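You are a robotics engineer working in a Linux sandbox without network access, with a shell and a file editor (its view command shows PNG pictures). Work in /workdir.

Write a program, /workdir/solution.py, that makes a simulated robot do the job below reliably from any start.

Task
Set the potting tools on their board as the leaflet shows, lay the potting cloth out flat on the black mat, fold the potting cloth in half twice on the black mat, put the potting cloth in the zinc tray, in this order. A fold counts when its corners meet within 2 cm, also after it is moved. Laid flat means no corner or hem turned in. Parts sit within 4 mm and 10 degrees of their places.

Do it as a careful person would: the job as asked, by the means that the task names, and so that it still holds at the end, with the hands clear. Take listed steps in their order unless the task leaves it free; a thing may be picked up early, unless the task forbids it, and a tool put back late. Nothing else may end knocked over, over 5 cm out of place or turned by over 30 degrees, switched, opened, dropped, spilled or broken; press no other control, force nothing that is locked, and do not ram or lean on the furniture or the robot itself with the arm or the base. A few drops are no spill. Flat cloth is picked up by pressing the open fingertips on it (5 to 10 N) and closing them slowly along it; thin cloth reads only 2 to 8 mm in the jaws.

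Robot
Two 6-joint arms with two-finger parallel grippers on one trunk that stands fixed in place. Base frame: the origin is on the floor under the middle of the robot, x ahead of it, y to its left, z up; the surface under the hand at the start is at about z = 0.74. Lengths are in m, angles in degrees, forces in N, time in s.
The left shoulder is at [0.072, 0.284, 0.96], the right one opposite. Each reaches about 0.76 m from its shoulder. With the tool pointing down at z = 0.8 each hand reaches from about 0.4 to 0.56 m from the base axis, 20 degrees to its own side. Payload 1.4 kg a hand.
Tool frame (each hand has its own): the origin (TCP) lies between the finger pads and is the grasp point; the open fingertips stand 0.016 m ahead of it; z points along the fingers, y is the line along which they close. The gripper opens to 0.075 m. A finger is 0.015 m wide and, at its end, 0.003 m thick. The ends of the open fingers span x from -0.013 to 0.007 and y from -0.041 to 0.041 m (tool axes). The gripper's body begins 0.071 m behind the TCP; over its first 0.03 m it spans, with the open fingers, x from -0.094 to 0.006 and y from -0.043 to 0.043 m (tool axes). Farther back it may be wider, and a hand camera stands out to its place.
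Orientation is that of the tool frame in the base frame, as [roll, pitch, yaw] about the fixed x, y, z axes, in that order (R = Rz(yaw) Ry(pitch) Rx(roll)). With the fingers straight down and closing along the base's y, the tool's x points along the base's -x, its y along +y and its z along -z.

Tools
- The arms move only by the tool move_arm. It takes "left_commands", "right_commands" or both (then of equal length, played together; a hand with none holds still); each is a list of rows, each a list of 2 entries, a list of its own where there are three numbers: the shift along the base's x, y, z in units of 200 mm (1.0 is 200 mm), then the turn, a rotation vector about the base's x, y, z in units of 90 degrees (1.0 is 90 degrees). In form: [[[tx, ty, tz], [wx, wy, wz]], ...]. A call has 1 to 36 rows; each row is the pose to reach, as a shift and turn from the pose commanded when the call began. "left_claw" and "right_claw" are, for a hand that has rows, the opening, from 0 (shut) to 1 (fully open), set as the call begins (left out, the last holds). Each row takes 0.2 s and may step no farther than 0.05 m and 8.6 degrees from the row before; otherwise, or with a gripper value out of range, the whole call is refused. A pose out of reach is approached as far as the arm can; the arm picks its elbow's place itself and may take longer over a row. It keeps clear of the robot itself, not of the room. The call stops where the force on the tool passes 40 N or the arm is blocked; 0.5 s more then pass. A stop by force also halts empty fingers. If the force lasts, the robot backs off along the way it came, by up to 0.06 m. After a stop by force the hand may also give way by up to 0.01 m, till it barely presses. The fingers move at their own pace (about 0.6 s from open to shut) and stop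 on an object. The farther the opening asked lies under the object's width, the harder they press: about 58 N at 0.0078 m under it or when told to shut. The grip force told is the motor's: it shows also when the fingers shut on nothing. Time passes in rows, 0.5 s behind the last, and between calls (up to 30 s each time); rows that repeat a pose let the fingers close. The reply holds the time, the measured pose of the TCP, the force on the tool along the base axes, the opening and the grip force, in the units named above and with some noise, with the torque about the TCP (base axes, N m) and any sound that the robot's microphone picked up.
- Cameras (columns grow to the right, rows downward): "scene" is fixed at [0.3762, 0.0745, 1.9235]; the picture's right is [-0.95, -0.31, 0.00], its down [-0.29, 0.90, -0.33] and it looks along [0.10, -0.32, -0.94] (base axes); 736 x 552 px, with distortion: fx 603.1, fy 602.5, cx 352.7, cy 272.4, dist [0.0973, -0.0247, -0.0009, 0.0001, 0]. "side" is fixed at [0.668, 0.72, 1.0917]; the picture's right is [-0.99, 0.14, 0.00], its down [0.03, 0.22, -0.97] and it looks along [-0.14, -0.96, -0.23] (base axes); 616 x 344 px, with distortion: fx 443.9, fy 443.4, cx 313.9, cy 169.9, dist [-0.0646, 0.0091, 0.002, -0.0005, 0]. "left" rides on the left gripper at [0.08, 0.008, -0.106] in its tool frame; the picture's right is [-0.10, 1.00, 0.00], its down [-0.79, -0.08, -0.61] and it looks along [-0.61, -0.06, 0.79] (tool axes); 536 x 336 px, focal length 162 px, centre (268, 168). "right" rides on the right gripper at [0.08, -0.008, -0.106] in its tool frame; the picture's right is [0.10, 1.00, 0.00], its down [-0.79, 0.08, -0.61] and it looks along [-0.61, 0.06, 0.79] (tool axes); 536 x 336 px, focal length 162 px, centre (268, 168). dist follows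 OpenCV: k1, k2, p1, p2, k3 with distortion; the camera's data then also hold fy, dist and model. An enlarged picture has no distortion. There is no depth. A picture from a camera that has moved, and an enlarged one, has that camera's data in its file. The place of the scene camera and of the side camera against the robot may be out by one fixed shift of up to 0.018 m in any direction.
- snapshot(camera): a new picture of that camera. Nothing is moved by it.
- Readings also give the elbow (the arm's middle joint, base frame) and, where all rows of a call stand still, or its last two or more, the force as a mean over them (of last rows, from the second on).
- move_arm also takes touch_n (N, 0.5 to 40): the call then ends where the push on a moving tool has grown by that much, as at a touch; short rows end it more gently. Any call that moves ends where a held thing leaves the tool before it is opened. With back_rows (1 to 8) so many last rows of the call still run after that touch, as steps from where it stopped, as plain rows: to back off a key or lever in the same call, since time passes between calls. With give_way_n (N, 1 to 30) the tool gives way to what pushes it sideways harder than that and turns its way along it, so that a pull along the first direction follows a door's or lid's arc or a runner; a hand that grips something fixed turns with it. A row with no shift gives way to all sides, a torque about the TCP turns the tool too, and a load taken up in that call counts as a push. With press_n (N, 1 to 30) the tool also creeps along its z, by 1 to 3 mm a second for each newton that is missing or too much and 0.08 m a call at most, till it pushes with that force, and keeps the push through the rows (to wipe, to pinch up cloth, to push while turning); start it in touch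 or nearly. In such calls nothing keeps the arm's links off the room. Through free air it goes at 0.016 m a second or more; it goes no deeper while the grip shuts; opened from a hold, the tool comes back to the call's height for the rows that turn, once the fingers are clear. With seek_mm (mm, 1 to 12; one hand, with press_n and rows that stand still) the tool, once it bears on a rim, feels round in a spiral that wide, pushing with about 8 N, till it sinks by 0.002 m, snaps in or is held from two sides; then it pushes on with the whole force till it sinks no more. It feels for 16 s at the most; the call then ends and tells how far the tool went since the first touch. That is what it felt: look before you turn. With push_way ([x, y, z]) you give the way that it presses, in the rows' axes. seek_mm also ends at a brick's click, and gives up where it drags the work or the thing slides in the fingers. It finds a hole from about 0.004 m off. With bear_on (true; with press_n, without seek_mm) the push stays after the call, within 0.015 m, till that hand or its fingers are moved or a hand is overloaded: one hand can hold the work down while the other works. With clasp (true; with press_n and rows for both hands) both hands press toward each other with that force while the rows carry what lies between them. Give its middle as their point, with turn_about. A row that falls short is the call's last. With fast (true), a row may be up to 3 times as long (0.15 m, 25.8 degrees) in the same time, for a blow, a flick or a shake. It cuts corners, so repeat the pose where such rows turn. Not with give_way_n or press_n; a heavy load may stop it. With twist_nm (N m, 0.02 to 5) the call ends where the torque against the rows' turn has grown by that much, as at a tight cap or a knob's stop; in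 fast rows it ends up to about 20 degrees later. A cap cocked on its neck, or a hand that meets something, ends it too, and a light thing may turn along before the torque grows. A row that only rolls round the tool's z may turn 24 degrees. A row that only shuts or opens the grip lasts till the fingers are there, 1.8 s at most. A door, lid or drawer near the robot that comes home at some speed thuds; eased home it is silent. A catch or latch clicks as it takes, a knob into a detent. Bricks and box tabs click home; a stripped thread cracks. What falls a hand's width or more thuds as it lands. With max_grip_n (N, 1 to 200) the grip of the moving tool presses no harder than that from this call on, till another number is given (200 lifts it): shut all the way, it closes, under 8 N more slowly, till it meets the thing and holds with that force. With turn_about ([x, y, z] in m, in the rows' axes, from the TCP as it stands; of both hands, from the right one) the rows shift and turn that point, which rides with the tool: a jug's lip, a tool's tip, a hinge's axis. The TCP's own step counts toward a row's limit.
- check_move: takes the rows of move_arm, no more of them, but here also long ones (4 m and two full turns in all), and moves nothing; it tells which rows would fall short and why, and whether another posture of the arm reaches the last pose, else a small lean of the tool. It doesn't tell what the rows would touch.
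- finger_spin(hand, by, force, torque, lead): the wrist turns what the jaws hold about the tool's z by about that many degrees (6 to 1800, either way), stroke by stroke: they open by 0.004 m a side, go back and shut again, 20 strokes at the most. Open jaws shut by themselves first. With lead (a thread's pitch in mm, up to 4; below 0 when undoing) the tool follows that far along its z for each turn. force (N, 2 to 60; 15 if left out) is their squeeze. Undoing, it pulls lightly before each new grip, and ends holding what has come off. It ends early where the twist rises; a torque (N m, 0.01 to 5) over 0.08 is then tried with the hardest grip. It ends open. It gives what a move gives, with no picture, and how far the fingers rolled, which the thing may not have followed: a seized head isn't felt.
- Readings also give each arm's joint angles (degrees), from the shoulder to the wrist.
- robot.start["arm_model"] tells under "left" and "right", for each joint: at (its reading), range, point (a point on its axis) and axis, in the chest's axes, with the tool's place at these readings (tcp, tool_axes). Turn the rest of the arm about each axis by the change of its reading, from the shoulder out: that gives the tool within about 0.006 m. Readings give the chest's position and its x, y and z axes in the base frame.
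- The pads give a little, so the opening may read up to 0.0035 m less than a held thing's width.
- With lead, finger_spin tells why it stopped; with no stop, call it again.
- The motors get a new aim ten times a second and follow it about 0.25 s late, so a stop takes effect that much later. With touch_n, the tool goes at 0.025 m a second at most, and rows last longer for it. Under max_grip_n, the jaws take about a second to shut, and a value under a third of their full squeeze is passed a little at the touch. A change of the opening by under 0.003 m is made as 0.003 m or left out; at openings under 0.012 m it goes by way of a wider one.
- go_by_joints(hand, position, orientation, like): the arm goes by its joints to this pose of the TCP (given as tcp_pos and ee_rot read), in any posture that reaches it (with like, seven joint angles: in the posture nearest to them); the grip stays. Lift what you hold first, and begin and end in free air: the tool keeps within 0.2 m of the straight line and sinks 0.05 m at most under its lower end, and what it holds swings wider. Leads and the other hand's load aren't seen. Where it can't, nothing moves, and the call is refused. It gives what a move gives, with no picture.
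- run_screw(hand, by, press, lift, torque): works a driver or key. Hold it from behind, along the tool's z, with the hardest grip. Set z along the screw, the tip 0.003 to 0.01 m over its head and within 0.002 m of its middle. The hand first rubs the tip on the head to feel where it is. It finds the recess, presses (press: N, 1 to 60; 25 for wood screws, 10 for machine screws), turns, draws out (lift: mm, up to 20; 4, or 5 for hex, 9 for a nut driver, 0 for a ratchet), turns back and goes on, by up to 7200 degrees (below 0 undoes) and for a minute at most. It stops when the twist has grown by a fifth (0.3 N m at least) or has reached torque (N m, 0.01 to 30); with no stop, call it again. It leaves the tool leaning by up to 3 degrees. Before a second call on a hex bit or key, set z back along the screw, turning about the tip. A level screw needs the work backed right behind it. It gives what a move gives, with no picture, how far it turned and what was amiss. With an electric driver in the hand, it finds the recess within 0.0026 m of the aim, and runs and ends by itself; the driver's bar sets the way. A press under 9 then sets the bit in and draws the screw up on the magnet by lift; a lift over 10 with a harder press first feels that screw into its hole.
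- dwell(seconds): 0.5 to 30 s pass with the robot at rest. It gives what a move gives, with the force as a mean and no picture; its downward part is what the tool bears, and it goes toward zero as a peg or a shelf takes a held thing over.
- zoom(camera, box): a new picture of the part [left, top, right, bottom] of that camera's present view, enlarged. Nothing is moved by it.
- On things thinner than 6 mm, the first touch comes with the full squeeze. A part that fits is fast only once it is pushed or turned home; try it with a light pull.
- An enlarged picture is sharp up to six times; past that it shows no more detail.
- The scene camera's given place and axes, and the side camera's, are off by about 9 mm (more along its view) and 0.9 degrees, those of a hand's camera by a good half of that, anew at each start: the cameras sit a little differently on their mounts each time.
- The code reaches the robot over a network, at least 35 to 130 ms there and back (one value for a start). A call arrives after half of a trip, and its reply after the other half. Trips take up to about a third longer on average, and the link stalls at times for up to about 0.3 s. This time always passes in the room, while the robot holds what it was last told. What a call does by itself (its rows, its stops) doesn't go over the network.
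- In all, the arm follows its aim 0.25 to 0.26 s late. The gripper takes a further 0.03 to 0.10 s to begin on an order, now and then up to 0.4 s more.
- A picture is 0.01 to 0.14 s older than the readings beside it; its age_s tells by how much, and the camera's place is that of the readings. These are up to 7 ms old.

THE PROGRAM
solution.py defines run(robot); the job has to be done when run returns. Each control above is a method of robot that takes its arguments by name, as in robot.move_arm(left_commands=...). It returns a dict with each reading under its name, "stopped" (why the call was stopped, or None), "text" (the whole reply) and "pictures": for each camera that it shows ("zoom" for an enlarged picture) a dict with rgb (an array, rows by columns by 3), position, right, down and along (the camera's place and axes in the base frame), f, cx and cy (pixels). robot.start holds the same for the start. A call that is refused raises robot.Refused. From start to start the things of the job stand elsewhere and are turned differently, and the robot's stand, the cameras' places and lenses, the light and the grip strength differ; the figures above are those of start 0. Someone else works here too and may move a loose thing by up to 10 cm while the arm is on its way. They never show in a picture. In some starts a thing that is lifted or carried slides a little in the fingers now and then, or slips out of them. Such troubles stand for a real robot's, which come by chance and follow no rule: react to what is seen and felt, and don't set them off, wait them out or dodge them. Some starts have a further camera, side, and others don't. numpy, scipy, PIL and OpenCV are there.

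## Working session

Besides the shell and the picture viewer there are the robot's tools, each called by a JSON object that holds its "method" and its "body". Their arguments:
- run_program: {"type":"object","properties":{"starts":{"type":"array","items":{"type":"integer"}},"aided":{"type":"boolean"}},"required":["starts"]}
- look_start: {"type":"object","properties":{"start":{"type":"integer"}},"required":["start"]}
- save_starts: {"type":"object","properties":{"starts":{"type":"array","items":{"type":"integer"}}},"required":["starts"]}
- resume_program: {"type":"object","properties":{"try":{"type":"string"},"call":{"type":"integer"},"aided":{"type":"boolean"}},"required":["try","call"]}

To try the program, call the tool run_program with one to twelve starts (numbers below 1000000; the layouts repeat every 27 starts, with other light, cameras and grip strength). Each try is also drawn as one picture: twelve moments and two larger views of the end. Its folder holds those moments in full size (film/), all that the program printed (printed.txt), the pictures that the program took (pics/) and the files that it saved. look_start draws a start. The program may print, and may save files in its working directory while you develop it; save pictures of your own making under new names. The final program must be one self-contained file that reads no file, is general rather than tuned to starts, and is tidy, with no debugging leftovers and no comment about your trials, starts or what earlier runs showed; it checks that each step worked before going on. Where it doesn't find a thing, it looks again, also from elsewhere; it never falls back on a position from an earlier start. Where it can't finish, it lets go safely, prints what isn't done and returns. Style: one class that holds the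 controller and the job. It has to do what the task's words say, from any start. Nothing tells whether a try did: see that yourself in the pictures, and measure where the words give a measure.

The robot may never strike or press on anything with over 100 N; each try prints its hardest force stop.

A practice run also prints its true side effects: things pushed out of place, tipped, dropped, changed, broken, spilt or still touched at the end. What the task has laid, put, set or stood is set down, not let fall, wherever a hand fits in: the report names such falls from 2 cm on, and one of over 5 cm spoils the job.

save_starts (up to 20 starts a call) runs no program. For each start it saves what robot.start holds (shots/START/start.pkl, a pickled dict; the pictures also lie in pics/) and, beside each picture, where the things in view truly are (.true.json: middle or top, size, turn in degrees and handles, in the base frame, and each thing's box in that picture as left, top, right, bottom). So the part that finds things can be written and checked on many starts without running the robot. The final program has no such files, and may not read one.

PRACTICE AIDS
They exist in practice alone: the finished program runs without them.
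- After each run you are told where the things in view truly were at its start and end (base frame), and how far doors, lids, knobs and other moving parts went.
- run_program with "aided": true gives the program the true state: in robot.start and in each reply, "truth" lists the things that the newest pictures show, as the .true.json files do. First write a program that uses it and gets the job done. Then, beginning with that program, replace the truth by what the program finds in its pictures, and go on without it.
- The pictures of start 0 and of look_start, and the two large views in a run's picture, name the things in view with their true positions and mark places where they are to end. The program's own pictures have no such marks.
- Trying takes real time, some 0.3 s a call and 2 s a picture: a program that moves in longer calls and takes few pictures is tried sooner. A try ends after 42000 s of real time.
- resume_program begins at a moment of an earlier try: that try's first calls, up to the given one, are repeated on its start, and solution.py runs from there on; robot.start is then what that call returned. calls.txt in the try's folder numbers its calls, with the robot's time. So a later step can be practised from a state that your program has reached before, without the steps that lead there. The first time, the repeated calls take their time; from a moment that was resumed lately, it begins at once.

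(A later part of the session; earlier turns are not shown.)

```bash
cd /workdir; cat mock.py t115.py; cat src/h_plan.py
```

```text
# kinematic stand-in for the robot: catches crashes and infeasible plans offline
exec(open('/workdir/dev.py').read())
import time
def log(*a):
    if VERB: print(*a)
VERB=True
def dev_hang(j): pass
def dev_end(j): pass
def TT(t,z=None):
    c=t.get('centre',t.get('top'));return flat_pose(c[0],c[1],c[2] if z is None else z,math.radians(t['yaw']))
def layout(i):
    t={}
    for k in (i%27+27,i%27):
        if k<40: t.update(truth(k))
    for f in glob.glob('/workdir/tmp/truth_%d.pkl'%(i%27)): t={**pickle.load(open(f,'rb')),**t}
    if 'kit tray' in t: t.setdefault('zinc tray',t['kit tray'])
    if i%27==10: t.setdefault('black mat',{'top':[.416,.19,.742],'yaw':-90})
    return t
class Mock:
    class Refused(Exception): pass
    def __init__(s,i):
        s.start=start(i);s.cmd={h:read_pose(s.start,h) for h in HANDS};s.gap={h:.075 for h in HANDS};s.clock=0;s.tex=None;s.width=.002;s.maxspan=9;s.calls=0;s.stuck={};s.far=0
    def read(s):
        r={'stopped':None,'clock':s.clock,'text':''};P={h:s.stuck.get(h,s.cmd[h]).copy() for h in HANDS}
        d=apply(P['left'],FINGERTIP)-apply(P['right'],FINGERTIP)
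        if max(s.gap.values())<.005 and norm(d)>s.maxspan and P['left'][2,3]>1:
            for h in HANDS: P[h][:3,3]-=SIDE[h]*unit(d)*(norm(d)-s.maxspan)*.25
        for h in HANDS:
            r[h+'_tcp_pos']=P[h][:3,3].tolist();r[h+'_ee_rot']=Rotation.from_matrix(P[h][:3,:3]).as_euler('xyz',degrees=True).tolist();r[h+'_finger_gap']=s.gap[h];r[h+'_ft_force']=[0,0,0];r[h+'_grip_force']=0;r[h+'_joint angles']=[0]*7
        return r
    def move_arm(s,**k):
        s.calls+=1
        for h in HANDS:
            rows=k.get(h+'_commands')
            if rows is None: continue
            assert 1<=len(rows)<=36;A=s.cmd[h];last=A;m=3 if k.get('fast') else 1
            for t,w in rows:
                T=pose(turn(np.array(w)*math.pi/2)@A[:3,:3],A[:3,3]+np.array(t)*.2);S=inverse(last)@T
                assert norm(S[:3,3])<=.05*m and norm(turn_of(S))<=math.radians(8.6)*m,('row too long',norm(S[:3,3]),norm(turn_of(S)));last=T
                s.far+=solve_arm(h,T)[1]<-.05 and h not in s.stuck
            s.cmd[h]=last;n=len(rows)
            if 'press_n' in k and h not in s.stuck:
                s.stuck[h]=last;s.cmd[h]=shifted(last,(k['press_n']+3)*give(h,solve_arm(h,last)[0])[1])
            elif 'press_n' not in k: s.stuck.pop(h,0)
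            if h+'_claw' in k: s.gap[h]=max(s.width,k[h+'_claw']*.075)
        s.clock+=.2*n+.6;return s.read()
    def go_by_joints(s,hand,position,orientation,like=None):
        s.cmd[hand]=pose(Rotation.from_euler('xyz',orientation,degrees=True).as_matrix(),position);s.stuck.pop(hand,0);s.clock+=1;return s.read()
    def dwell(s,seconds): s.clock+=seconds;return s.read()
    def cam(s,name,box=None):
        p=dict(s.start['pictures'][name]);h,w=p['rgb'].shape[:2]
        if name in HANDS:
            T=s.cmd[name]@MOUNT[name];p.update(position=T[:3,3],right=T[:3,0],down=T[:3,1],along=T[:3,2])
        if box is not None:
            assert box[2]>box[0] and box[3]>box[1] and box[0]>=0 and box[1]>=0 and box[2]<=w and box[3]<=h,box
            k=min(736/(box[2]-box[0]),736/(box[3]-box[1]));w,h=int(k*(box[2]-box[0])),int(k*(box[3]-box[1]))
            p.update(f=p['f']*k,fy=p.get('fy',p['f'])*k,cx=(p['cx']-box[0])*k,cy=(p['cy']-box[1])*k,dist=None)
        c=camera_of(p);P=on_plane(c,np.stack(np.meshgrid(np.arange(w),np.arange(h)),-1),MAT_Z)
        p['rgb']=sample(s.tex,(P[...,:2]-s.org)/.001);return p
    def snapshot(s,camera): return {'pictures':{camera:s.cam(camera)}}
    def zoom(s,camera,box): return {'pictures':{'zoom':s.cam(camera,box)}}
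def mock_job(i):
    r=Mock(i);j=PottingJob(r);t=layout(i)
    j.band={h:np.zeros((2,6)) for h in HANDS};j.learn_friction=lambda *a:0;j.calibrated=True;j.scene_pose=j.scene.T;j.gains={k:np.ones(3) for k in j.gains}
    j.park()
    j.mat=TT(t['black mat'],MAT_Z);j.board=TT(t['tool board'],BOARD_Z);j.tray=TT(t['zinc tray'],TRAY_Z)
    return j,t
def board_talls(j):
    return {n:[solid(j.board@pose(p=[x,y,h/2-.01]),(0,0,h/2),r)] for n,x,y,r,h in (('blower',.041,.136,.025,.112),('bottle',-.043,.136,.021,.126),('spool',.041,.066,.019,.05),('tub',-.043,.066,.025,.047))}
def paint(j,rgb=None,mask=None,shift=(0,0),yaw=0):
    r=j.robot;r.org=j.mat[:2,3]-.6;G=lift_to(plan_points(j.mat[:2,3],.6),MAT_Z);tex=np.zeros(G.shape,np.uint8);tex[:]=TABLE_GREEN
    tex[(np.abs(apply(inverse(j.mat),G)[...,:2])<MAT_HALF).all(2)]=(75,73,75)
    if rgb is not None:
        px=(apply(inverse(flat_pose(*(j.mat[:2,3]+shift),0,yaw)),G)[...,:2])/.001+len(rgb)/2
        m=sample(mask,px)>.5;tex[m]=sample(rgb,px)[m]
    r.tex=tex
def saved_cloth(f):
    rgb=np.array(Image.open(f).convert('RGB'))[::-1].copy();c=NS(rgb=rgb);develop(c,colour_gain(rgb))
    unk=np.zeros((600,600),bool);unk[:,:62]=1
    unk|=cv2.dilate(cv2.morphologyEx(((c.tones[...,0]>.24)&(c.tones[...,2]<4.75)).astype(np.uint8),cv2.MORPH_OPEN,np.ones((25,25),np.uint8)),np.ones((9,9),np.uint8))>0
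    return np.clip(c.image,0,255).astype(np.uint8),cloth_view(np.zeros(2),c.tones,unk).mask
# faithful planning-only run of the items stage, with a jittered layout
exec(open('t29.py').read().split("if __name__")[0]);VERB=False
def ground(j):
    grid=box_grid(j.mat[:2,3],(.6,.6),.01,MAT_Z);F=apply(inverse(j.table_frame()),grid)
    bare=(j.floor_under(grid)<MAT_Z)&(F[:,0]>-.235)&(F[:,0]<.27)&(distance_to(j.heap[0],grid)>0)&(distance_to(solid(pose(p=PLATFORM[0]),PLATFORM[1]+[0,0,.2]),grid)>0)
    for parts in j.item_solids().values():
        for s in parts: bare&=distance_to(solid(s.T,s.half+[0,0,.2],s.radius),grid)>0
    j.ground=NS(origin=grid[0,:2],room=ndimage.distance_transform_edt(bare.reshape(121,121))*.01)
def jittered(i,seed):
    j,t=setup(i);rng=np.random.default_rng(seed)
    M=pose(p=np.r_[rng.normal(0,.007,2),0]*(seed>0));j.mat,j.board,j.tray=M@j.mat,M@j.board,M@j.tray;j.poses={k:M@P for k,P in j.poses.items()}
    j.homes={'board':j.board,'tray':j.tray};j.note=''
    def shove(p):
        k=np.argmax(np.abs(unit(p.by)@j.board[:3,:2])/BOARD_HALF);n=j.board[:3,k];by=p.by
        if seed: by=(n*(n@by)+rng.uniform(0,1)*(by-n*(n@by)))*(1-rng.uniform(-.002,.008)/norm(by))
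        j.board=shifted(j.board,by);j.note+='[%s] '%np.round(by[:2]@j.table_frame()[:2,:2]*1e3)
    def pull(p): j.board=shifted(j.board,p.by);j.note+='pull '
    j.shove,j.pull=shove,pull;j.clear_board();return j
def items(j):
    tries={it.name:0 for it in KIT};out=[]
    while True:
        waiting=[it for it in KIT if it.name not in j.seated and tries[it.name]<2]
        if not waiting: return out
        it=min(waiting,key=lambda it:(it.step,tries[it.name]));tries[it.name]+=1;s=it.name[0:2]+':';ground(j)
        for k in range(4):
            m=j.plan_move(it,relay_cost=2+2*k)
            if m is None: s+='NONE';break
            s+='%s%.0f '%(m.hand[0].upper() if m.final else m.hand[0],m.cost);j.poses[it.name]=flat_pose(*m.target[:3,3],heading(m.target[:,0]))
            if m.final: j.seated.add(it.name);j.poses[it.name]=j.board@it.seat;break
        out.append(s.strip())
if __name__=='__main__':
  for i in eval(sys.argv[1]):
    for seed in eval(sys.argv[2]):
        t0=time.time();j=jittered(i,seed);out=items(j)
        print(i,seed,j.note,'intr %.0f'%(j.intrusion(j.board,BOARD_HALF)*1e3),'OK' if len(j.seated)==9 else 'FAIL',' '.join(out),'%.0fs'%(time.time()-t0),flush=True)

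    # ------------------------------------------------------------ keeping clear

    def solids(self, skip=()):
        found = {"platform": [solid(pose(p=PLATFORM[0]), PLATFORM[1])]}
        found["table"] = [solid(pose(p=[0, 0, TABLE_Z - 0.1]), (3, 3, 0.1))]
        found.update(self.furniture(), **self.item_solids(), heap=self.heap)
        return [s for name, parts in found.items() if name not in skip for s in parts]

    def furniture(self):
        F = self.table_frame()
        rim = [solid(self.tray @ pose(p=[*(TRAY_HALF * side), 0]), (*np.where(side, 0.002, TRAY_HALF), TRAY_RIM))
               for side in ((1, 0), (-1, 0), (0, 1), (0, -1))]
        return {"board": [solid(shifted(self.board, -UP * 0.02), (*BOARD_HALF, 0.02))], "tray": rim,
                "leaflet": [solid(F @ pose(turn([0, 0.55, 0]), [0.38, 0.335, 0.1]), (0.06, 0.25, 0.17))],
                "wall": [solid(F @ pose(p=[0.97, 0, 0]), (0.5, 3, 3))]}

    def item_solids(self):
        return {item.name: [solid(self.poses[item.name] @ s.T, s.half, s.radius) for s in item.solids] for item in KIT if item.name in self.poses}

    def clearance(self, hand, T, q, gap, skip=(), load=None):
        """Least distance of an arm, at true tool poses T with angles q, from the things round it and the other arm."""
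        balls = hand_balls(gap) if load is None else np.vstack([hand_balls(gap), load])
        centres, solids = placed(T, balls[:, :3]), self.solids(skip)
        links, link_radii = arm_balls(hand, q)
        least = np.minimum(least_distance(solids, centres, balls[:, 3]), least_distance(solids, links, link_radii))
        if OTHER[hand] not in skip:
            other = OTHER[hand]
            theirs = hand_balls(self.gap(other))[::3]
            others, other_radii = arm_balls(other, self.motor_angles(other))
            others = np.vstack([others, apply(self.where(other), theirs[:, :3]), SHOULDER[other], SHOULDER[other] - 0.06 * UP])
            other_radii = np.r_[other_radii, theirs[:, 3] + 0.01, 0.06, 0.06]
            mine, radii = np.concatenate([centres[:, ::3], links], 1), np.r_[balls[::3, 3] + 0.01, link_radii]
            for centre, radius in zip(others, other_radii):
                least = np.minimum(least, (np.linalg.norm(mine - centre, axis=2) - radii).min(1) - radius)
        foot = solid(pose(p=SHOULDER[hand] - 0.05 * UP), (0, 0, 0.1), 0.055)
        return np.minimum(least, least_distance([foot], centres, balls[:, 3]))

    def pose_quality(self, hand, T, gap, skip=(), load=None):
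        """Joint slack and clearance for true tool poses; poses out of reach get no clearance."""
        q, slack = self.angles_for(hand, T)
        room, ok = np.full(len(T), -1.0), slack > 0.02
        if ok.any():
            room[ok] = self.clearance(hand, T[ok], q[ok], gap, skip, load)
        return slack, room

    def way_to(self, hand, goal, gap=0.0, load=None, skip=()):
        """Joint path to these motor angles, by way of a raised posture where the direct way is not clear."""
        start, width = self.motor_angles(hand), max(gap, self.gap(hand))

        def room(route):
            q = np.concatenate([np.linspace(a, b, int(np.abs(b - a).max() / 0.04) + 2) for a, b in zip(route, route[1:])])
            T = np.array([true_pose(hand, self.errors[hand], x, 0.0) for x in q])
            clear = self.clearance(hand, T, q, width, skip, load)
            from_start, to_goal = (np.linalg.norm(T[:, :3, 3] - T[i, :3, 3], axis=1) for i in (0, -1))
            wanted = np.minimum(0.03, np.minimum(clear[0] - 0.004 + 0.1 * from_start, clear[-1] - 0.004 + 0.1 * to_goal))
            return (clear - wanted).min()

        def raised(q, by):
            return np.clip(q - by * np.array([0, 1.0, 0.2, -0.8, 0, 0]), JOINT_LOW + 0.05, JOINT_HIGH - 0.05)

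        def folded(q):
            return np.r_[q[0], PARKED[1:4] - [0.25, 0, 0.25], PARKED[4], q[5]]

        routes = [[start, goal]] + [[start, raised((start + goal) / 2, by), goal] for by in (0.2, 0.45)]
        routes += [[start, raised(start, by), raised(goal, by), goal] for by in (0.2, 0.45)]
        routes += [[start, raised(start, 0.25), folded(start), folded(goal), raised(goal, 0.25), goal]]
        route = next((r for r in routes if room(r) >= 0), None) or max(routes, key=room)
        return [q for a, b in zip(route, route[1:]) for q in self.swing(hand, b, a)]

    def travel(self, hand, T, gap=None, load=None, skip=(), **options):
        """Takes an arm clear of everything to a tool pose, setting its opening on the way."""
        path = self.way_to(hand, self.angles_for(hand, T)[0], gap or 0.0, load, skip)
        return self.play({hand: path}, None if gap is None else {hand: gap}, free=True, **options)

    def park(self, hands=HANDS):
        """Folds arms out to their sides, clear of the table and of the scene camera's view."""
        for group in [hands] + 2 * [[h] for h in hands]:
            paths = {h: self.swing(h, PARKED) if self.tray is None else self.way_to(h, self.parking[h]) for h in group if not self.parked(h)}
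            if paths:
                self.play(paths, free=True)

    def parked(self, hand):
        return np.abs(self.motor_angles(hand) - self.parking[hand]).max() < 0.1

    def choose_parking(self):
        """Lets each arm park as far back as it takes to leave board and tray in the scene camera's sight."""
        eye = self.scene_pose[:3, 3]
        rays = np.vstack([apply(T, box_grid((0, 0), half, 0.025)) for T, half in ((self.board, BOARD_HALF), (self.tray, TRAY_HALF))]) - eye
        for hand in HANDS:
            centres, radii = arm_balls(hand, PARKINGS)
            passing = np.linalg.norm(np.cross(centres[..., None, :] - eye, rays), axis=-1) / np.linalg.norm(rays, axis=1)
            self.parking[hand] = PARKINGS[((passing < radii[:, None] + 0.01).any(1).sum(1) + 3 * np.arange(len(PARKINGS))).argmin()]

    def arms_apart(self, poses, gap=0.01):
        """Least distance between the two arms at these tool poses (n x 4 x 4 for each)."""
        balls, sets = hand_balls(gap)[::2], []
        for h in HANDS:
            links, radii = arm_balls(h, self.angles_for(h, poses[h])[0])
            sets.append(np.concatenate([placed(poses[h], balls[:, :3]), links], 1))
        radii, (a, b) = np.r_[balls[:, 3] + 0.004, radii], sets
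        squares = (a ** 2).sum(2)[:, :, None] + (b ** 2).sum(2)[:, None] - 2 * a @ b.transpose(0, 2, 1)
        return (np.sqrt(np.maximum(squares, 0)) - radii[:, None] - radii).min((1, 2))

    def tip(self, hand):
        return apply(self.where(hand), FINGERTIP)

    def plan_carry(self, hand, points, start, wishes, hinge=None, others=None):
        """Tool poses, near the wished axes, that lead the fingertips from a start pose through points; and their cost.

        A hinge is the tool axis that lies along a held crease; others are the other hand's poses at the same times."""
        last, turns = self.angles_for(hand, start)[0][None], NEAR_TURNS if hinge is None else hinge_turns(hinge)
        totals, layers = np.zeros(1), []
        for i, (p, wish) in enumerate(zip(points, wishes)):
            if hinge is None:
                T = tip_poses(np.concatenate([wish @ turns, turn([0, 0, heading(p - SHOULDER[hand])]) @ STANCES]), p)
                cost = 0.7 * (2 - T[:, :3, 1] @ wish[:, 1] - T[:, :3, 2] @ wish[:, 2])
            else:
                T = tip_poses(wish @ turns, p)
                cost = 6 * (1 - T[:, :3, :3] @ hinge @ (wish @ hinge)) + (6 if i == len(points) - 1 else 2.5 if i > len(points) - 7 else 0.5) * (1 - T[:, :3, 2] @ wish[:, 2])
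            q, slack = self.angles_for(hand, T)
            cost += 3 * np.maximum(0.2 - slack, 0)
            best = np.argsort(cost + 100 * (slack < 0.04))[:min(250, (slack >= 0.04).sum())]
            if not len(best):
                return None, math.inf
            T, q = T[best], q[best]
            room = self.clearance(hand, T, q, 0.01, skip=("table", OTHER[hand]))
            room = np.minimum(room, lowest(T, 0.01, 0.005) - MAT_Z + 0.018)
            cost = cost[best] + 60 * np.maximum(0.028 - room, 0) + 50 * (room < 0.008)
            if others is not None:
                cost += crowding(self.arms_apart({hand: T, OTHER[hand]: others[i][None]})) / 2
            steps = totals + 3 * (((q[:, None] - last) * [1, 1, 1, 1, 1, 0.6]) ** 2).sum(2)
            layers.append((T, steps.argmin(1)))
            totals, last = steps.min(1) + cost, q
        k, poses = totals.argmin(), []
        for T, back in layers[::-1]:
            poses.insert(0, T[k])
            k = back[k]
        return poses, float(totals.min())

    def follow(self, plans, step=0.03, **options):
        """Leads one or both hands through their poses in step with each other."""
        last, paths = {h: self.where(h) for h in plans}, {h: [] for h in plans}
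        for goals in zip(*plans.values()):
            goals = dict(zip(plans, goals))
            count = max(len(self.line(h, goals[h], step, last[h])) for h in plans)
            for h in plans:
                between = [blend(last[h], goals[h], (i + 1) / count) for i in range(count)]
                tips = np.linspace(apply(last[h], FINGERTIP), apply(goals[h], FINGERTIP), count + 1)[1:]
                paths[h] += list(self.angles_for(h, tip_poses(np.array(between)[:, :3, :3], tips))[0])
            last = goals
        return self.play(paths, **{"free": True, **options})

    def plan_routes(self, starts, routes, axes=None, creased=False):
        """Plans the fingertips' polylines from start poses; axes are the wished tool axes at their corners."""
        plans, costs, tasks = {}, {}, {}
        points, at = waypoints([[apply(starts[h], FINGERTIP), *routes[h]] for h in routes], 0.06)
        for h, p in zip(routes, points):
            marks = [pose(R) for R in [starts[h][:3, :3], *(axes[h] if axes else [starts[h][:3, :3]] * len(routes[h]))]]
            wishes = [blend(marks[math.ceil(s) - 1], marks[math.ceil(s)], s - math.ceil(s) + 1)[:3, :3] for s in at]
            tasks[h] = (h, p, starts[h], wishes, unit(np.cross(starts[h][:3, 1], UP)) @ starts[h][:3, :3] if creased else None)
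            plans[h], costs[h] = self.plan_carry(*tasks[h])
            if costs[h] >= 50:
                return plans, costs[h]
        if len(plans) == 2 and crowding(self.arms_apart({h: np.array(plans[h]) for h in HANDS})).any():
            for h in (*HANDS, HANDS[0]):
                plans[h], costs[h] = self.plan_carry(*tasks[h], plans[OTHER[h]])
        return plans, sum(costs.values())

    def carry(self, routes, axes=None, step=0.03, **options):
        """Leads the fingertips of one or both hands along polylines; returns False if there is no clear way."""
        plans, cost = self.plan_routes({h: self.where(h) for h in routes}, routes, axes)
        if cost < 50:
            self.follow(plans, step, **options)
        return cost < 50

    def passable(self, plans):
        """Whether the robot itself finds the hands' way through these poses clear of its body and of its other arm."""
        rows = {}
        for h, poses in plans.items():
            origin = tool_pose(h, self.aim[h])
            goals = [tool_pose(h, q) for q in self.angles_for(h, np.array(poses))[0]]
            rows[h + "_commands"] = [(pose_change(origin, T) / ROW_UNITS[:, None]).tolist() for T in goals[:36]]
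        try:
            return shortfall(self.robot.check_move(**rows)) < 0.004
        except self.robot.Refused:
            return True
```

```bash
cd /workdir; cat src/g_arms.py
```

```text
class PottingJob:
    """Drives the two arms through the whole job."""

    def __init__(self, robot):
        self.robot = robot
        self.reading = robot.start
        self.errors = {h: np.zeros(len(ERROR_SPREAD)) for h in HANDS}
        self.band = {h: np.tile(FRICTION_BAND, (2, 1)) for h in HANDS}
        self.aim = {h: self.motor_angles(h) for h in HANDS}
        self.sense = {h: np.zeros(6) for h in HANDS}
        self.aim_lost, self.parking = dict.fromkeys(HANDS, True), dict.fromkeys(HANDS, PARKED)
        self.gains = {name: colour_gain(p["rgb"]) for name, p in robot.start["pictures"].items()}
        self.scene, self.scene_pose = camera_of(robot.start["pictures"]["scene"]), None
        self.mat = self.board = self.tray = None
        self.poses, self.first_seen, self.rolls, self.handled, self.seated, self.decoys = {}, {}, {}, set(), set(), []
        self.ground, self.heap, self.homes, self.spreads = None, [], {}, iter(range(45))

    # ------------------------------------------------------------ moving

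    def motor_angles(self, hand):
        return solve_arm(hand, read_pose(self.reading, hand))[0]

    def where(self, hand):
        return true_pose(hand, self.errors[hand], self.motor_angles(hand), self.sense[hand])

    def gap(self, hand):
        return self.reading[hand + "_finger_gap"]

    def angles_for(self, hand, T):
        """Motor angles that put the tool at these true poses, backlash aside, and their slack."""
        q, slack = solve_arm(hand, pose(p=-self.errors[hand][16:19]) @ T)
        q = q - joint_errors(self.errors[hand], q, 0.0)
        return q, np.minimum(slack + 0.07 * (slack > 0), np.minimum(q - JOINT_LOW, JOINT_HIGH - q).min(-1))

    def aims_along(self, hand, path):
        """Motor aims that lead each joint along a path through its friction band and backlash."""
        anchor, sense = self.motor_angles(hand), self.sense[hand].copy()
        play = self.errors[hand][6:12]
        lag = self.aim[hand] - anchor
        anchor = anchor + play * sense
        aims, senses = [], []
        for q in path:
            moving = np.abs(q - anchor) > 0.0015
            way = np.sign(q - anchor)
            band = np.where(way > 0, *self.band[hand]) * friction_load(q)
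            stuck = np.clip(lag * way, band, 1.6 * band) if len(path) == 1 else band
            lag, sense, anchor = np.where(moving, way * stuck, lag), np.where(moving, way, sense), np.where(moving, q, anchor)
            aims.append(np.clip(anchor - play * sense + lag, JOINT_LOW, JOINT_HIGH))
            senses.append(sense)
        return aims, senses

    def regain_aim(self, hand):
        """Aims the motors where they stand: a stop or a pressing move leaves their aim unknown."""
        self.aim[hand], self.aim_lost[hand] = self.motor_angles(hand), False
        try:
            self.reading = self.robot.go_by_joints(hand=hand, position=self.reading[hand + "_tcp_pos"], like=self.reading[hand + "_joint angles"],
                                                   orientation=self.reading[hand + "_ee_rot"])
        except self.robot.Refused:
            self.aim_lost[hand] = True

    def next_rows(self, goals, stretch):
        """Takes as many motor aims off the list as make one call; gives the rows and the last aims."""
        last = {h: self.aim[h] for h in goals[0]}
        origins = {h: tool_pose(h, q) for h, q in last.items()}
        rows, before = {h: [] for h in last}, {h: np.zeros((2, 3)) for h in last}
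        for _ in range(36):
            for parts in itertools.count(1):
                aims = {h: q + (goals[0][h] - q) / parts for h, q in last.items()}
                row = {h: pose_change(origins[h], tool_pose(h, q)) for h, q in aims.items()}
                if all((np.linalg.norm(row[h] - before[h], axis=1) <= stretch * ROW_LIMITS).all() for h in last):
                    break
            last, before = aims, row
            for h in last:
                rows[h].append((row[h] / ROW_UNITS[:, None]).tolist())
            if parts == 1:
                goals.pop(0)
            if not goals or max(norm(r[1]) for r in row.values()) > 2.4:
                break
        return rows, last

    def play(self, paths, claws=None, still=1, free=False, **options):
        """Runs joint paths of one or both hands together; returns why it was stopped, or None."""
        for h in paths:
            if self.aim_lost[h] and "press_n" not in options:
                self.regain_aim(h)
        plans = {h: self.aims_along(h, p) for h, p in paths.items()}
        goals = [{h: plans[h][0][min(i, len(p) - 1)] for h, p in paths.items()} for i in range(max(map(len, paths.values())) + still)]
        start, stopped, short = {h: self.motor_angles(h) for h in paths}, None, False
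        while goals and not stopped:
            rows, aims = self.next_rows(goals, 3 if options.get("fast") else 1)
            call = {h + "_commands": r for h, r in rows.items()}
            call.update({h + "_claw": float(np.clip(gap / FULL_GAP, 0, 1)) for h, gap in (claws or {}).items()})
            self.reading, claws = self.robot.move_arm(**call, **options), None
            self.aim.update(aims)
            short = short or "short by" in self.reading["text"]
            behind = max(np.abs(self.motor_angles(h) - aims[h]).max() for h in paths) > 0.09 or shortfall(self.reading) > 0.03
            stopped = self.reading["stopped"] or ("blocked" if short and behind else None)
        for h in paths:
            q, sense = self.motor_angles(h), plans[h][1][-1]
            self.aim_lost[h] = bool(stopped or short or "press_n" in options or self.aim_lost[h])
            moved = np.abs(q - start[h]) > 0.003
            self.sense[h] = np.where(moved, np.sign(q - start[h]) if stopped else sense, self.sense[h])
            if free and still and not self.aim_lost[h]:
                self.learn_friction(h, [start[h], *paths[h]], sense)
        return stopped

    def learn_friction(self, hand, path, sense):
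        """Follows how far each joint trails its aim, up and down, after it has moved slowly through free air."""
        q = self.motor_angles(hand)
        slow = ((q - path[0]) * sense > 0.006) & (np.abs(path[-1] - path[-2]) < 0.06)
        seen = np.clip((self.aim[hand] - q) * sense / friction_load(q), 0.2 * FRICTION_BAND, 2.2 * FRICTION_BAND)
        self.band[hand] += 0.25 * np.array([slow & (sense > 0), slow & (sense < 0)]) * (seen - self.band[hand])

    def line(self, hand, goal, step=0.04, start=None):
        """Joint path of a straight move, one entry for each 0.2 s."""
        start = self.where(hand) if start is None else start
        count = math.ceil(max(norm(goal[:3, 3] - start[:3, 3]) / step, norm(turn_of(inverse(start) @ goal)) / 0.13, 1e-9))
        return list(self.angles_for(hand, np.array([blend(start, goal, (i + 1) / count) for i in range(count)]))[0])

    def swing(self, hand, goal, start=None):
        """Joint path with all joints turning evenly to these motor angles."""
        start = self.motor_angles(hand) if start is None else start
        poses = [tool_pose(hand, start + (goal - start) * s) for s in np.linspace(0, 1, 9)]
        steps = [inverse(A) @ B for A, B in zip(poses, poses[1:])]
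        count = math.ceil(8 * max(max(norm(S[:3, 3]) / 0.045, norm(turn_of(S)) / 0.136) for S in steps) + 1e-9)
        return [start + (goal - start) * (i + 1) / count for i in range(count)]

    def settle(self, hand, goal, within=0.0012, tries=4):
        """Nudges the tool until it rests at a pose, its height less strictly; gives how far off it stays."""
        for _ in range(tries):
            shift, twist = pose_change(self.where(hand), goal)
            if (norm(shift * [1, 1, 0.4]) < within and norm(twist) < 0.02) or self.play({hand: [self.angles_for(hand, goal)[0]]}):
                break
        return norm(pose_change(self.where(hand), goal)[0])

    # ------------------------------------------------------------ looking

    def picture(self, name, box=None):
        """A developed picture with the camera at its best known pose and the robot blanked out."""
        if box is None:
            cam = camera_of(self.robot.snapshot(camera=name)["pictures"][name])
            if self.gains.get(name) is None:
                self.gains[name] = colour_gain(cam.rgb)
        else:
            cam = camera_of(self.robot.zoom(camera=name, box=[int(round(b)) for b in box])["pictures"]["zoom"])
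        if name in HANDS:
            cam.angles, cam.sense = solve_arm(name, cam.T @ inverse(MOUNT[name]))[0], self.sense[name].copy()
            cam.T = true_pose(name, self.errors[name], cam.angles, cam.sense) @ true_mount(name, self.errors[name])
        elif self.scene_pose is not None:
            cam.T = self.scene_pose
        gain = self.gains[name]
        return cover(develop(cam, np.ones(3) if gain is None else gain), self.robot_mask(cam, name))

    def pixels_of(self, name, points):
        """Where points would show in a camera's whole picture, and that picture's size."""
        if name in HANDS:
            return project(NS(T=self.where(name) @ true_mount(name, self.errors[name]), **HAND_LENS), points), 2 * HAND_LENS["c"] + 1
        return project(moved_camera(self.scene, self.scene_pose), points), np.array(self.scene.rgb.shape[1::-1])

    def zoom_on(self, name, points):
        """An enlarged picture that holds these points."""
        pixels, size = self.pixels_of(name, np.reshape(points, (-1, 3)))
        return self.picture(name, [*np.clip(pixels.min(0), 0, size - 30), *np.clip(pixels.max(0), 30, size)])

    def lookouts(self):
        """Takes each hand in turn to places high over the table and yields it there, for a look from elsewhere."""
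        for hand in HANDS:
            for q in self.calibration_poses(hand, 3):
                self.play({hand: self.way_to(hand, q)}, still=3, free=True)
                yield hand
            self.park()

    def robot_mask(self, cam, name):
        mask = np.zeros(cam.rgb.shape[:2], np.uint8)
        paint_hull(mask, cam, box_corners(*PLATFORM))
        for hand in HANDS:
            T = cam.T @ inverse(true_mount(hand, self.errors[hand])) if hand == name else self.where(hand)
            for block in hand_blocks(self.gap(hand)):
                paint_hull(mask, cam, apply(T, block))
            if hand != name:
                joints = np.vstack([SHOULDER[hand] - 0.08 * UP, arm_joints(hand, self.motor_angles(hand))])
                for a, b in zip(joints, joints[1:]):
                    paint_hull(mask, cam, np.vstack([box_corners(a, 0.035), box_corners(b, 0.035)]))
        return cv2.dilate(mask, np.ones((5, 5), np.uint8))

    def survey(self):
        """Finds mat, board and tray in the scene camera and fits that camera's pose to them; tells whether it could."""
        cam = self.picture("scene")
        mat, board = find_mat(cam)[0], find_board(cam)[0]
        if mat is None or board is None:
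            return False

        def views(v):
            c, b = moved_camera(cam, nudged(cam.T, v)), slid(board, v[9:])
            return [(c, slid(mat, v[6:9]), MAT_EDGES, None), (c, b, lambda: board_edges(c, b), None)]

        fit = fit_outlines(views, [0.015] * 3 + [0.012] * 3 + [0.02, 0.02, 0.05] * 2, (8, 5, 3, 2))
        self.scene_pose, self.mat, self.board = nudged(cam.T, fit.v), slid(mat, fit.v[6:9]), slid(board, fit.v[9:])
        self.tray = find_tray(moved_camera(cam, self.scene_pose))[0]
        log('survey %.2f' % fit.share)  # DEV
        return self.tray is not None and fit.share > 0.3

    def sight_landmarks(self, hand, cam, reaches):
        """Fits the pose of a hand's camera to the mat and the board."""
        T = true_pose(hand, self.errors[hand], cam.angles, cam.sense) @ true_mount(hand, self.errors[hand])

        def views(v):
            c = moved_camera(cam, nudged(T, v))
            return [(c, self.mat, MAT_EDGES, None), (c, self.board, lambda: board_edges(c, self.board), None)]

        fit = fit_outlines(views, np.repeat([0.06, 0.02], 3), reaches)
        return NS(hand=hand, angles=cam.angles, sense=cam.sense, covariance=fit.covariance, from_mat=inverse(self.mat) @ nudged(T, fit.v))

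    def calibration_poses(self, hand, count):
        """Well spread postures, high over the table, from which the hand camera sees the mat's edges."""
        rng = np.random.default_rng(0)
        rim = apply(self.mat, MAT_EDGES[0].points[::6])
        options = []
        for _ in range(1500):
            p = np.r_[self.mat[:2, 3] + rng.uniform(-0.42, 0.42, 2), rng.uniform(0.94, 1.02)]
            out = heading(p - SHOULDER[hand])
            T = pose(hand_axes(out + rng.uniform(-1.6, 1.6), rng.uniform(0, 0.7), out + rng.uniform(-1.2, 1.2)), p)
            q, slack = solve_arm(hand, T)
            if slack < 0.1 or p[0] < 0.27 or SIDE[hand] * p[1] < -0.2 or abs(out) > 1.3 or not self.clear_of_leaflet(p, 0.14):
                continue
            v = apply(inverse(T @ MOUNT[hand]), rim)
            n = v[:, :2] / np.maximum(v[:, 2:], 1e-3)
            seen = (np.abs(n[:, 0]) < 1.6) & (np.abs(n[:, 1]) < 1.0) & ((n[:, 1] < -0.1) | (np.abs(n[:, 0]) > 0.8))
            options.append((seen.mean(), q))
        options = np.array([q for _, q in sorted(options, key=lambda o: -o[0])[:max(3 * count, len(options) // 2)]])
        chosen, scale = [options[0]], np.array([1.5, 1.5, 1.0, 1.0, 1.5, 0.6])
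        while len(chosen) < count:
            chosen.append(options[np.min([np.linalg.norm((options - c) * scale, axis=1) for c in chosen], 0).argmax()])
        route = [min(chosen, key=lambda q: q[0])]
        while len(route) < count:
            route.append(min((q for q in chosen if not any(q is r for r in route)), key=lambda q: np.abs(q - route[-1]).max()))
        return route

    def clear_of_leaflet(self, p, margin):
        return True if self.board is None else (apply(inverse(self.table_frame()), p)[0] < 0.27 - margin + 0.05)

    def table_frame(self):
        """The mat's pose turned so that its x points from the robot toward the back of the table."""
        across = unit(self.board[:2, 3] - self.tray[:2, 3])
        yaw = heading(self.mat[:, 0])
        yaw += round(wrap(heading(across) - math.pi / 2 - yaw) / (math.pi / 2)) * math.pi / 2
        return flat_pose(*self.mat[:3, 3], yaw)

    def fit_arms(self, sightings, tips):
        """Fits both arms' errors and the place of the surveyed table to the hand cameras' poses and fingertip pixels."""
        size = len(ERROR_SPREAD)
        spread = np.r_[ERROR_SPREAD, ERROR_SPREAD, 0.025, 0.025, 0.02]
        noise = np.diag([0.004 ** 2] * 3 + [0.001 ** 2] * 3)
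        whiten = [np.linalg.inv(np.linalg.cholesky(s.covariance + noise)) for s in sightings]

        def misses(w):
            errors, mat = dict(zip(HANDS, (w * spread)[:-3].reshape(2, size))), slid(self.mat, (w * spread)[-3:])
            mounts = {h: true_mount(h, errors[h]) for h in HANDS}
            out = [(project(NS(T=mounts[h], **HAND_LENS), TIP_CORNERS) - tips[h]).ravel() / 0.3 for h in HANDS]
            for s, W in zip(sightings, whiten):
                model = true_pose(s.hand, errors[s.hand], s.angles, s.sense) @ mounts[s.hand]
                out.append(W @ pose_change(mat @ s.from_mat, model)[::-1].ravel())
            return np.concatenate([w] + [miss / (1 + miss @ miss / 40) ** 0.35 for miss in out])

        start = np.r_[self.errors["left"], self.errors["right"], 0, 0, 0] / spread
        result = optimize.least_squares(misses, start, method="lm", xtol=1e-4, ftol=1e-4)
        v = result.x * spread
        move = slid(self.mat, v[-3:]) @ inverse(self.mat)
        self.errors = dict(zip(HANDS, v[:-3].reshape(2, size)))
        self.scene_pose, self.mat, self.board, self.tray = (move @ T for T in (self.scene_pose, self.mat, self.board, self.tray))
        self.tip_miss = result.fun[len(spread):len(spread) + 8] * 0.3  # DEV
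        return np.linalg.norm(result.fun[len(spread) + 8:].reshape(-1, 6), axis=1)

    def calibrate(self):
        """Each hand looks at the table from several postures; that gives its arm's errors and the scene camera's."""
        views = {hand: [] for hand in HANDS}
        for hand in HANDS:
            for q in self.calibration_poses(hand, 9):
                self.play({hand: self.swing(hand, q)}, still=4, free=True)
                views[hand].append(self.picture(hand))
            self.park([hand])
            self.gains[hand] = np.median([g for g in (colour_gain(cam.rgb) for cam in views[hand]) if g is not None] or [np.ones(3)], 0)
            for cam in views[hand]:
                cover(develop(cam, self.gains[hand]), cam.covered)
        tips = {hand: fingertip_pixels(hand, views[hand]) for hand in HANDS}
        for reaches in ((30, 20, 12, 7, 4, 2), (8, 4, 2)):
            sightings = [self.sight_landmarks(hand, cam, reaches) for hand in HANDS for cam in views[hand]]
            misses = self.fit_arms(sightings, tips)
        log('calib %.1f' % misses.max())  # DEV
```

```bash
cd /workdir; cat > t117.py <<'E'
exec(open('t115.py').read().split("if __name__")[0])
for seed in range(0,10):
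    j,t=setup(6);rng=np.random.default_rng(seed)
    M=pose(p=np.r_[rng.normal(0,.009,2),0]*(seed>0));j.mat,j.board,j.tray=M@j.mat,M@j.board,M@j.tray;j.poses={k:M@P for k,P in j.poses.items()}
    j.homes={'board':j.board,'tray':j.tray}
    def terms(T):
        seats = np.array([(T @ item.seat)[:3, 3] for item in KIT])
        reach = np.linalg.norm((seats - SHOULDER["left"])[:, :2], axis=1) - [0.62 if item.upright else 0.65 for item in KIT]
        outline=apply(T, box_outline((0, 0), BOARD_HALF, 0.02)[0]);scene=moved_camera(j.scene,j.scene_pose)
        return 'intr %.0f reach %.0f plat %.0f leaf %.0f view %.2f off %.3f xy %s'%(j.intrusion(T,BOARD_HALF)*1e3,reach.max()*1e3,1e3*distance_to(solid(pose(p=PLATFORM[0]), PLATFORM[1] + UP), seats).min(),1e3*distance_to(j.furniture()["leaflet"][0], outline).min(),in_view(scene, project(scene, outline)).mean(),j.off_table(T,BOARD_HALF),np.round(apply(inverse(j.table_frame()),T[:3,3])[:2],3))
    print(seed,terms(j.board))
    for k in range(3):
        p=j.plan_board_aside()
        if p is None: break
        kk=np.argmax(np.abs(unit(p.by)@j.board[:3,:2])/BOARD_HALF);n=j.board[:3,kk]
        j.board=shifted(j.board,p.by*(0.83 if k==0 else 1));print('   ',np.round(p.by*1e3),terms(j.board))
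E
python t117.py; grep -i "board\|leaflet" runs/086_start87/*.txt | grep -v "board share" | cut -c1-400 | head
```

```text
runs/086_start87/dev.txt:UNDONE ['setting the tools on their board', 'laying out and folding the cloth and putting it in the tray']Traceback (most recent call last):
  File "/workdir/t117.py", line 1, in <module>
    exec(open('t115.py').read().split("if __name__")[0])
    ~~~~^^^^^^^^^^^^^^^^^^^^^^^^^^^^^^^^^^^^^^^^^^^^^^^^
  File "<string>", line 2
    exec(open('t29.py').read().split("
                                     ^
SyntaxError: unterminated string literal (detected at line 2)
```

```bash
cd /workdir; sed -i "1s/.*/exec(open('t115.py').read().split('\\\\nif __name__')[0])/" t117.py; python t117.py
```

```text
0 intr 53 reach -213 plat 7 leaf 42 view 1.00 off 0.000 xy [0.028 0.279]
    [-57.  74.   0.] intr -23 reach -176 plat 68 leaf 33 view 1.00 off 0.000 xy [0.038 0.355]
1 intr 53 reach -205 plat 14 leaf 42 view 1.00 off 0.000 xy [0.028 0.279]
    [-39.  68.   0.] intr -9 reach -168 plat 70 leaf 28 view 1.00 off 0.000 xy [0.045 0.341]
2 intr 53 reach -216 plat 2 leaf 42 view 1.00 off 0.000 xy [0.028 0.279]
    [-61.  80.   0.] intr -30 reach -176 plat 68 leaf 33 view 1.00 off 0.000 xy [0.039 0.361]
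3 intr 53 reach -223 plat -16 leaf 42 view 1.00 off 0.000 xy [0.028 0.279]
    [-75.  98.   0.] intr -48 reach -178 plat 65 leaf 31 view 1.00 off 0.000 xy [0.042 0.38 ]
4 intr 53 reach -217 plat 5 leaf 42 view 1.00 off 0.000 xy [0.028 0.279]
    [-76.  76.   0.] intr -36 reach -182 plat 68 leaf 42 view 1.00 off 0.000 xy [0.028 0.368]
5 intr 53 reach -227 plat -5 leaf 42 view 1.00 off 0.000 xy [0.028 0.279]
    [-66.  86.   0.] intr -36 reach -183 plat 66 leaf 32 view 1.00 off 0.000 xy [0.04  0.367]
6 intr 53 reach -194 plat 23 leaf 42 view 1.00 off 0.000 xy [0.028 0.279]
    [-35.  61.   0.] intr -3 reach -161 plat 73 leaf 29 view 1.00 off 0.000 xy [0.043 0.335]
7 intr 53 reach -210 plat 9 leaf 42 view 1.00 off 0.000 xy [0.028 0.279]
    [-71.  71.   0.] intr -30 reach -179 plat 68 leaf 42 view 1.00 off 0.000 xy [0.028 0.362]
8 intr 53 reach -231 plat -5 leaf 42 view 1.00 off 0.000 xy [0.028 0.279]
    [-66.  86.   0.] intr -36 reach -185 plat 66 leaf 32 view 1.00 off 0.000 xy [0.04  0.367]
9 intr 53 reach -214 plat 9 leaf 42 view 1.00 off 0.000 xy [0.028 0.279]
    [-57.  74.   0.] intr -23 reach -176 plat 70 leaf 33 view 1.00 off 0.000 xy [0.038 0.355]
```

```bash
cd /workdir; ls runs/086_start87 | grep -v "^p_" | head -30; ls runs/086_start87/pics | head -60 | tr '\n' ' '; sed -n 40,100p runs/086_start87/calls.txt | cut -c1-100 | awk '{printf "%s | ", $0} END {print ""}'
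```

```text
calls.txt
dev.txt
film
film.png
pics
printed.txt
solution.py
000_left.json 000_left.png 000_right.json 000_right.png 000_scene.json 000_scene.png 000_side.json 000_side.png 005_scene.json 005_scene.png 007_left.json 007_left.png 010_left.json 010_left.png 012_left.json 012_left.png 015_left.json 015_left.png 019_left.json 019_left.png 021_left.json 021_left.png 024_left.json 024_left.png 026_left.json 026_left.png 029_left.json 029_left.png 036_right.json 036_right.png 039_right.json 039_right.png 041_right.json 041_right.png 044_right.json 044_right.png 046_right.json 046_right.png 049_right.json 049_right.png 051_right.json 051_right.png 055_right.json 055_right.png 057_right.json 057_right.png 060_scene.json 060_scene.png 061_zoom.json 061_zoom.png 062_zoom.json 062_zoom.png 064_scene.json 064_scene.png 082_scene.json 082_scene.png 084_scene.json 084_scene.png 106_scene.json 106_scene.png 40 72.1 s snapshot | 41 76.7 s move_arm | 42 78.7 s move_arm | 43 78.7 s snapshot | 44 81.3 s move_arm | 45 81.4 s snapshot | 46 88.2 s move_arm | 47 90.9 s snapshot | 48 91.1 s zoom | 49 91.8 s zoom | 50 95.8 s move_arm | 51 95.8 s snapshot | 52 97.7 s move_arm | 53 98.6 s move_arm | 54 99.6 s move_arm | 55 100.6 s move_arm | 56 101.6 s move_arm | 57 102.6 s move_arm | 58 103.6 s move_arm | 59 104.5 s move_arm | 60 105.3 s go_by_joints | 61 106.1 s move_arm | 62 106.8 s go_by_joints | 63 107.6 s move_arm | 64 108.4 s go_by_joints | 65 110.0 s move_arm | 66 112.1 s move_arm | 67 112.2 s snapshot | 68 116.7 s move_arm | 69 116.7 s snapshot | 70 118.6 s move_arm | 71 119.5 s move_arm | 72 120.5 s move_arm | 73 121.5 s move_arm | 74 122.4 s move_arm | 75 123.4 s move_arm | 76 124.3 s move_arm | 77 125.3 s move_arm | 78 126.3 s move_arm | 79 127.2 s move_arm | 80 128.2 s move_arm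 | 81 129.2 s move_arm | 82 130.1 s move_arm | 83 131.1 s move_arm | 84 132.1 s move_arm | 85 132.8 s go_by_joints | 86 134.4 s move_arm | 87 137.2 s move_arm | 88 137.3 s snapshot | 89 138.9 s move_arm | 90 139.0 s snapshot | 91 139.2 s zoom | 92 139.6 s zoom | 93 147.8 s move_arm | 94 149.6 s move_arm | 95 151.1 s move_arm | 96 151.2 s zoom | 97 152.4 s move_arm | 98 154.0 s move_arm | 99 154.9 s move_arm | 100 156.9 s move_arm | 
```

```bash
cd /workdir; python -c "
from PIL import Image
fs=['060','064','082','106']
ims=[Image.open('runs/086_start87/pics/%s_scene.png'%f) for f in fs]
w,h=ims[0].size
m=Image.new('RGB',(2*w,2*h))
for i,im in enumerate(ims): m.paste(im,(i%2*w,i//2*h))
m.save('tmp/m.png');print(w,h)"
```

```text
736 552
```

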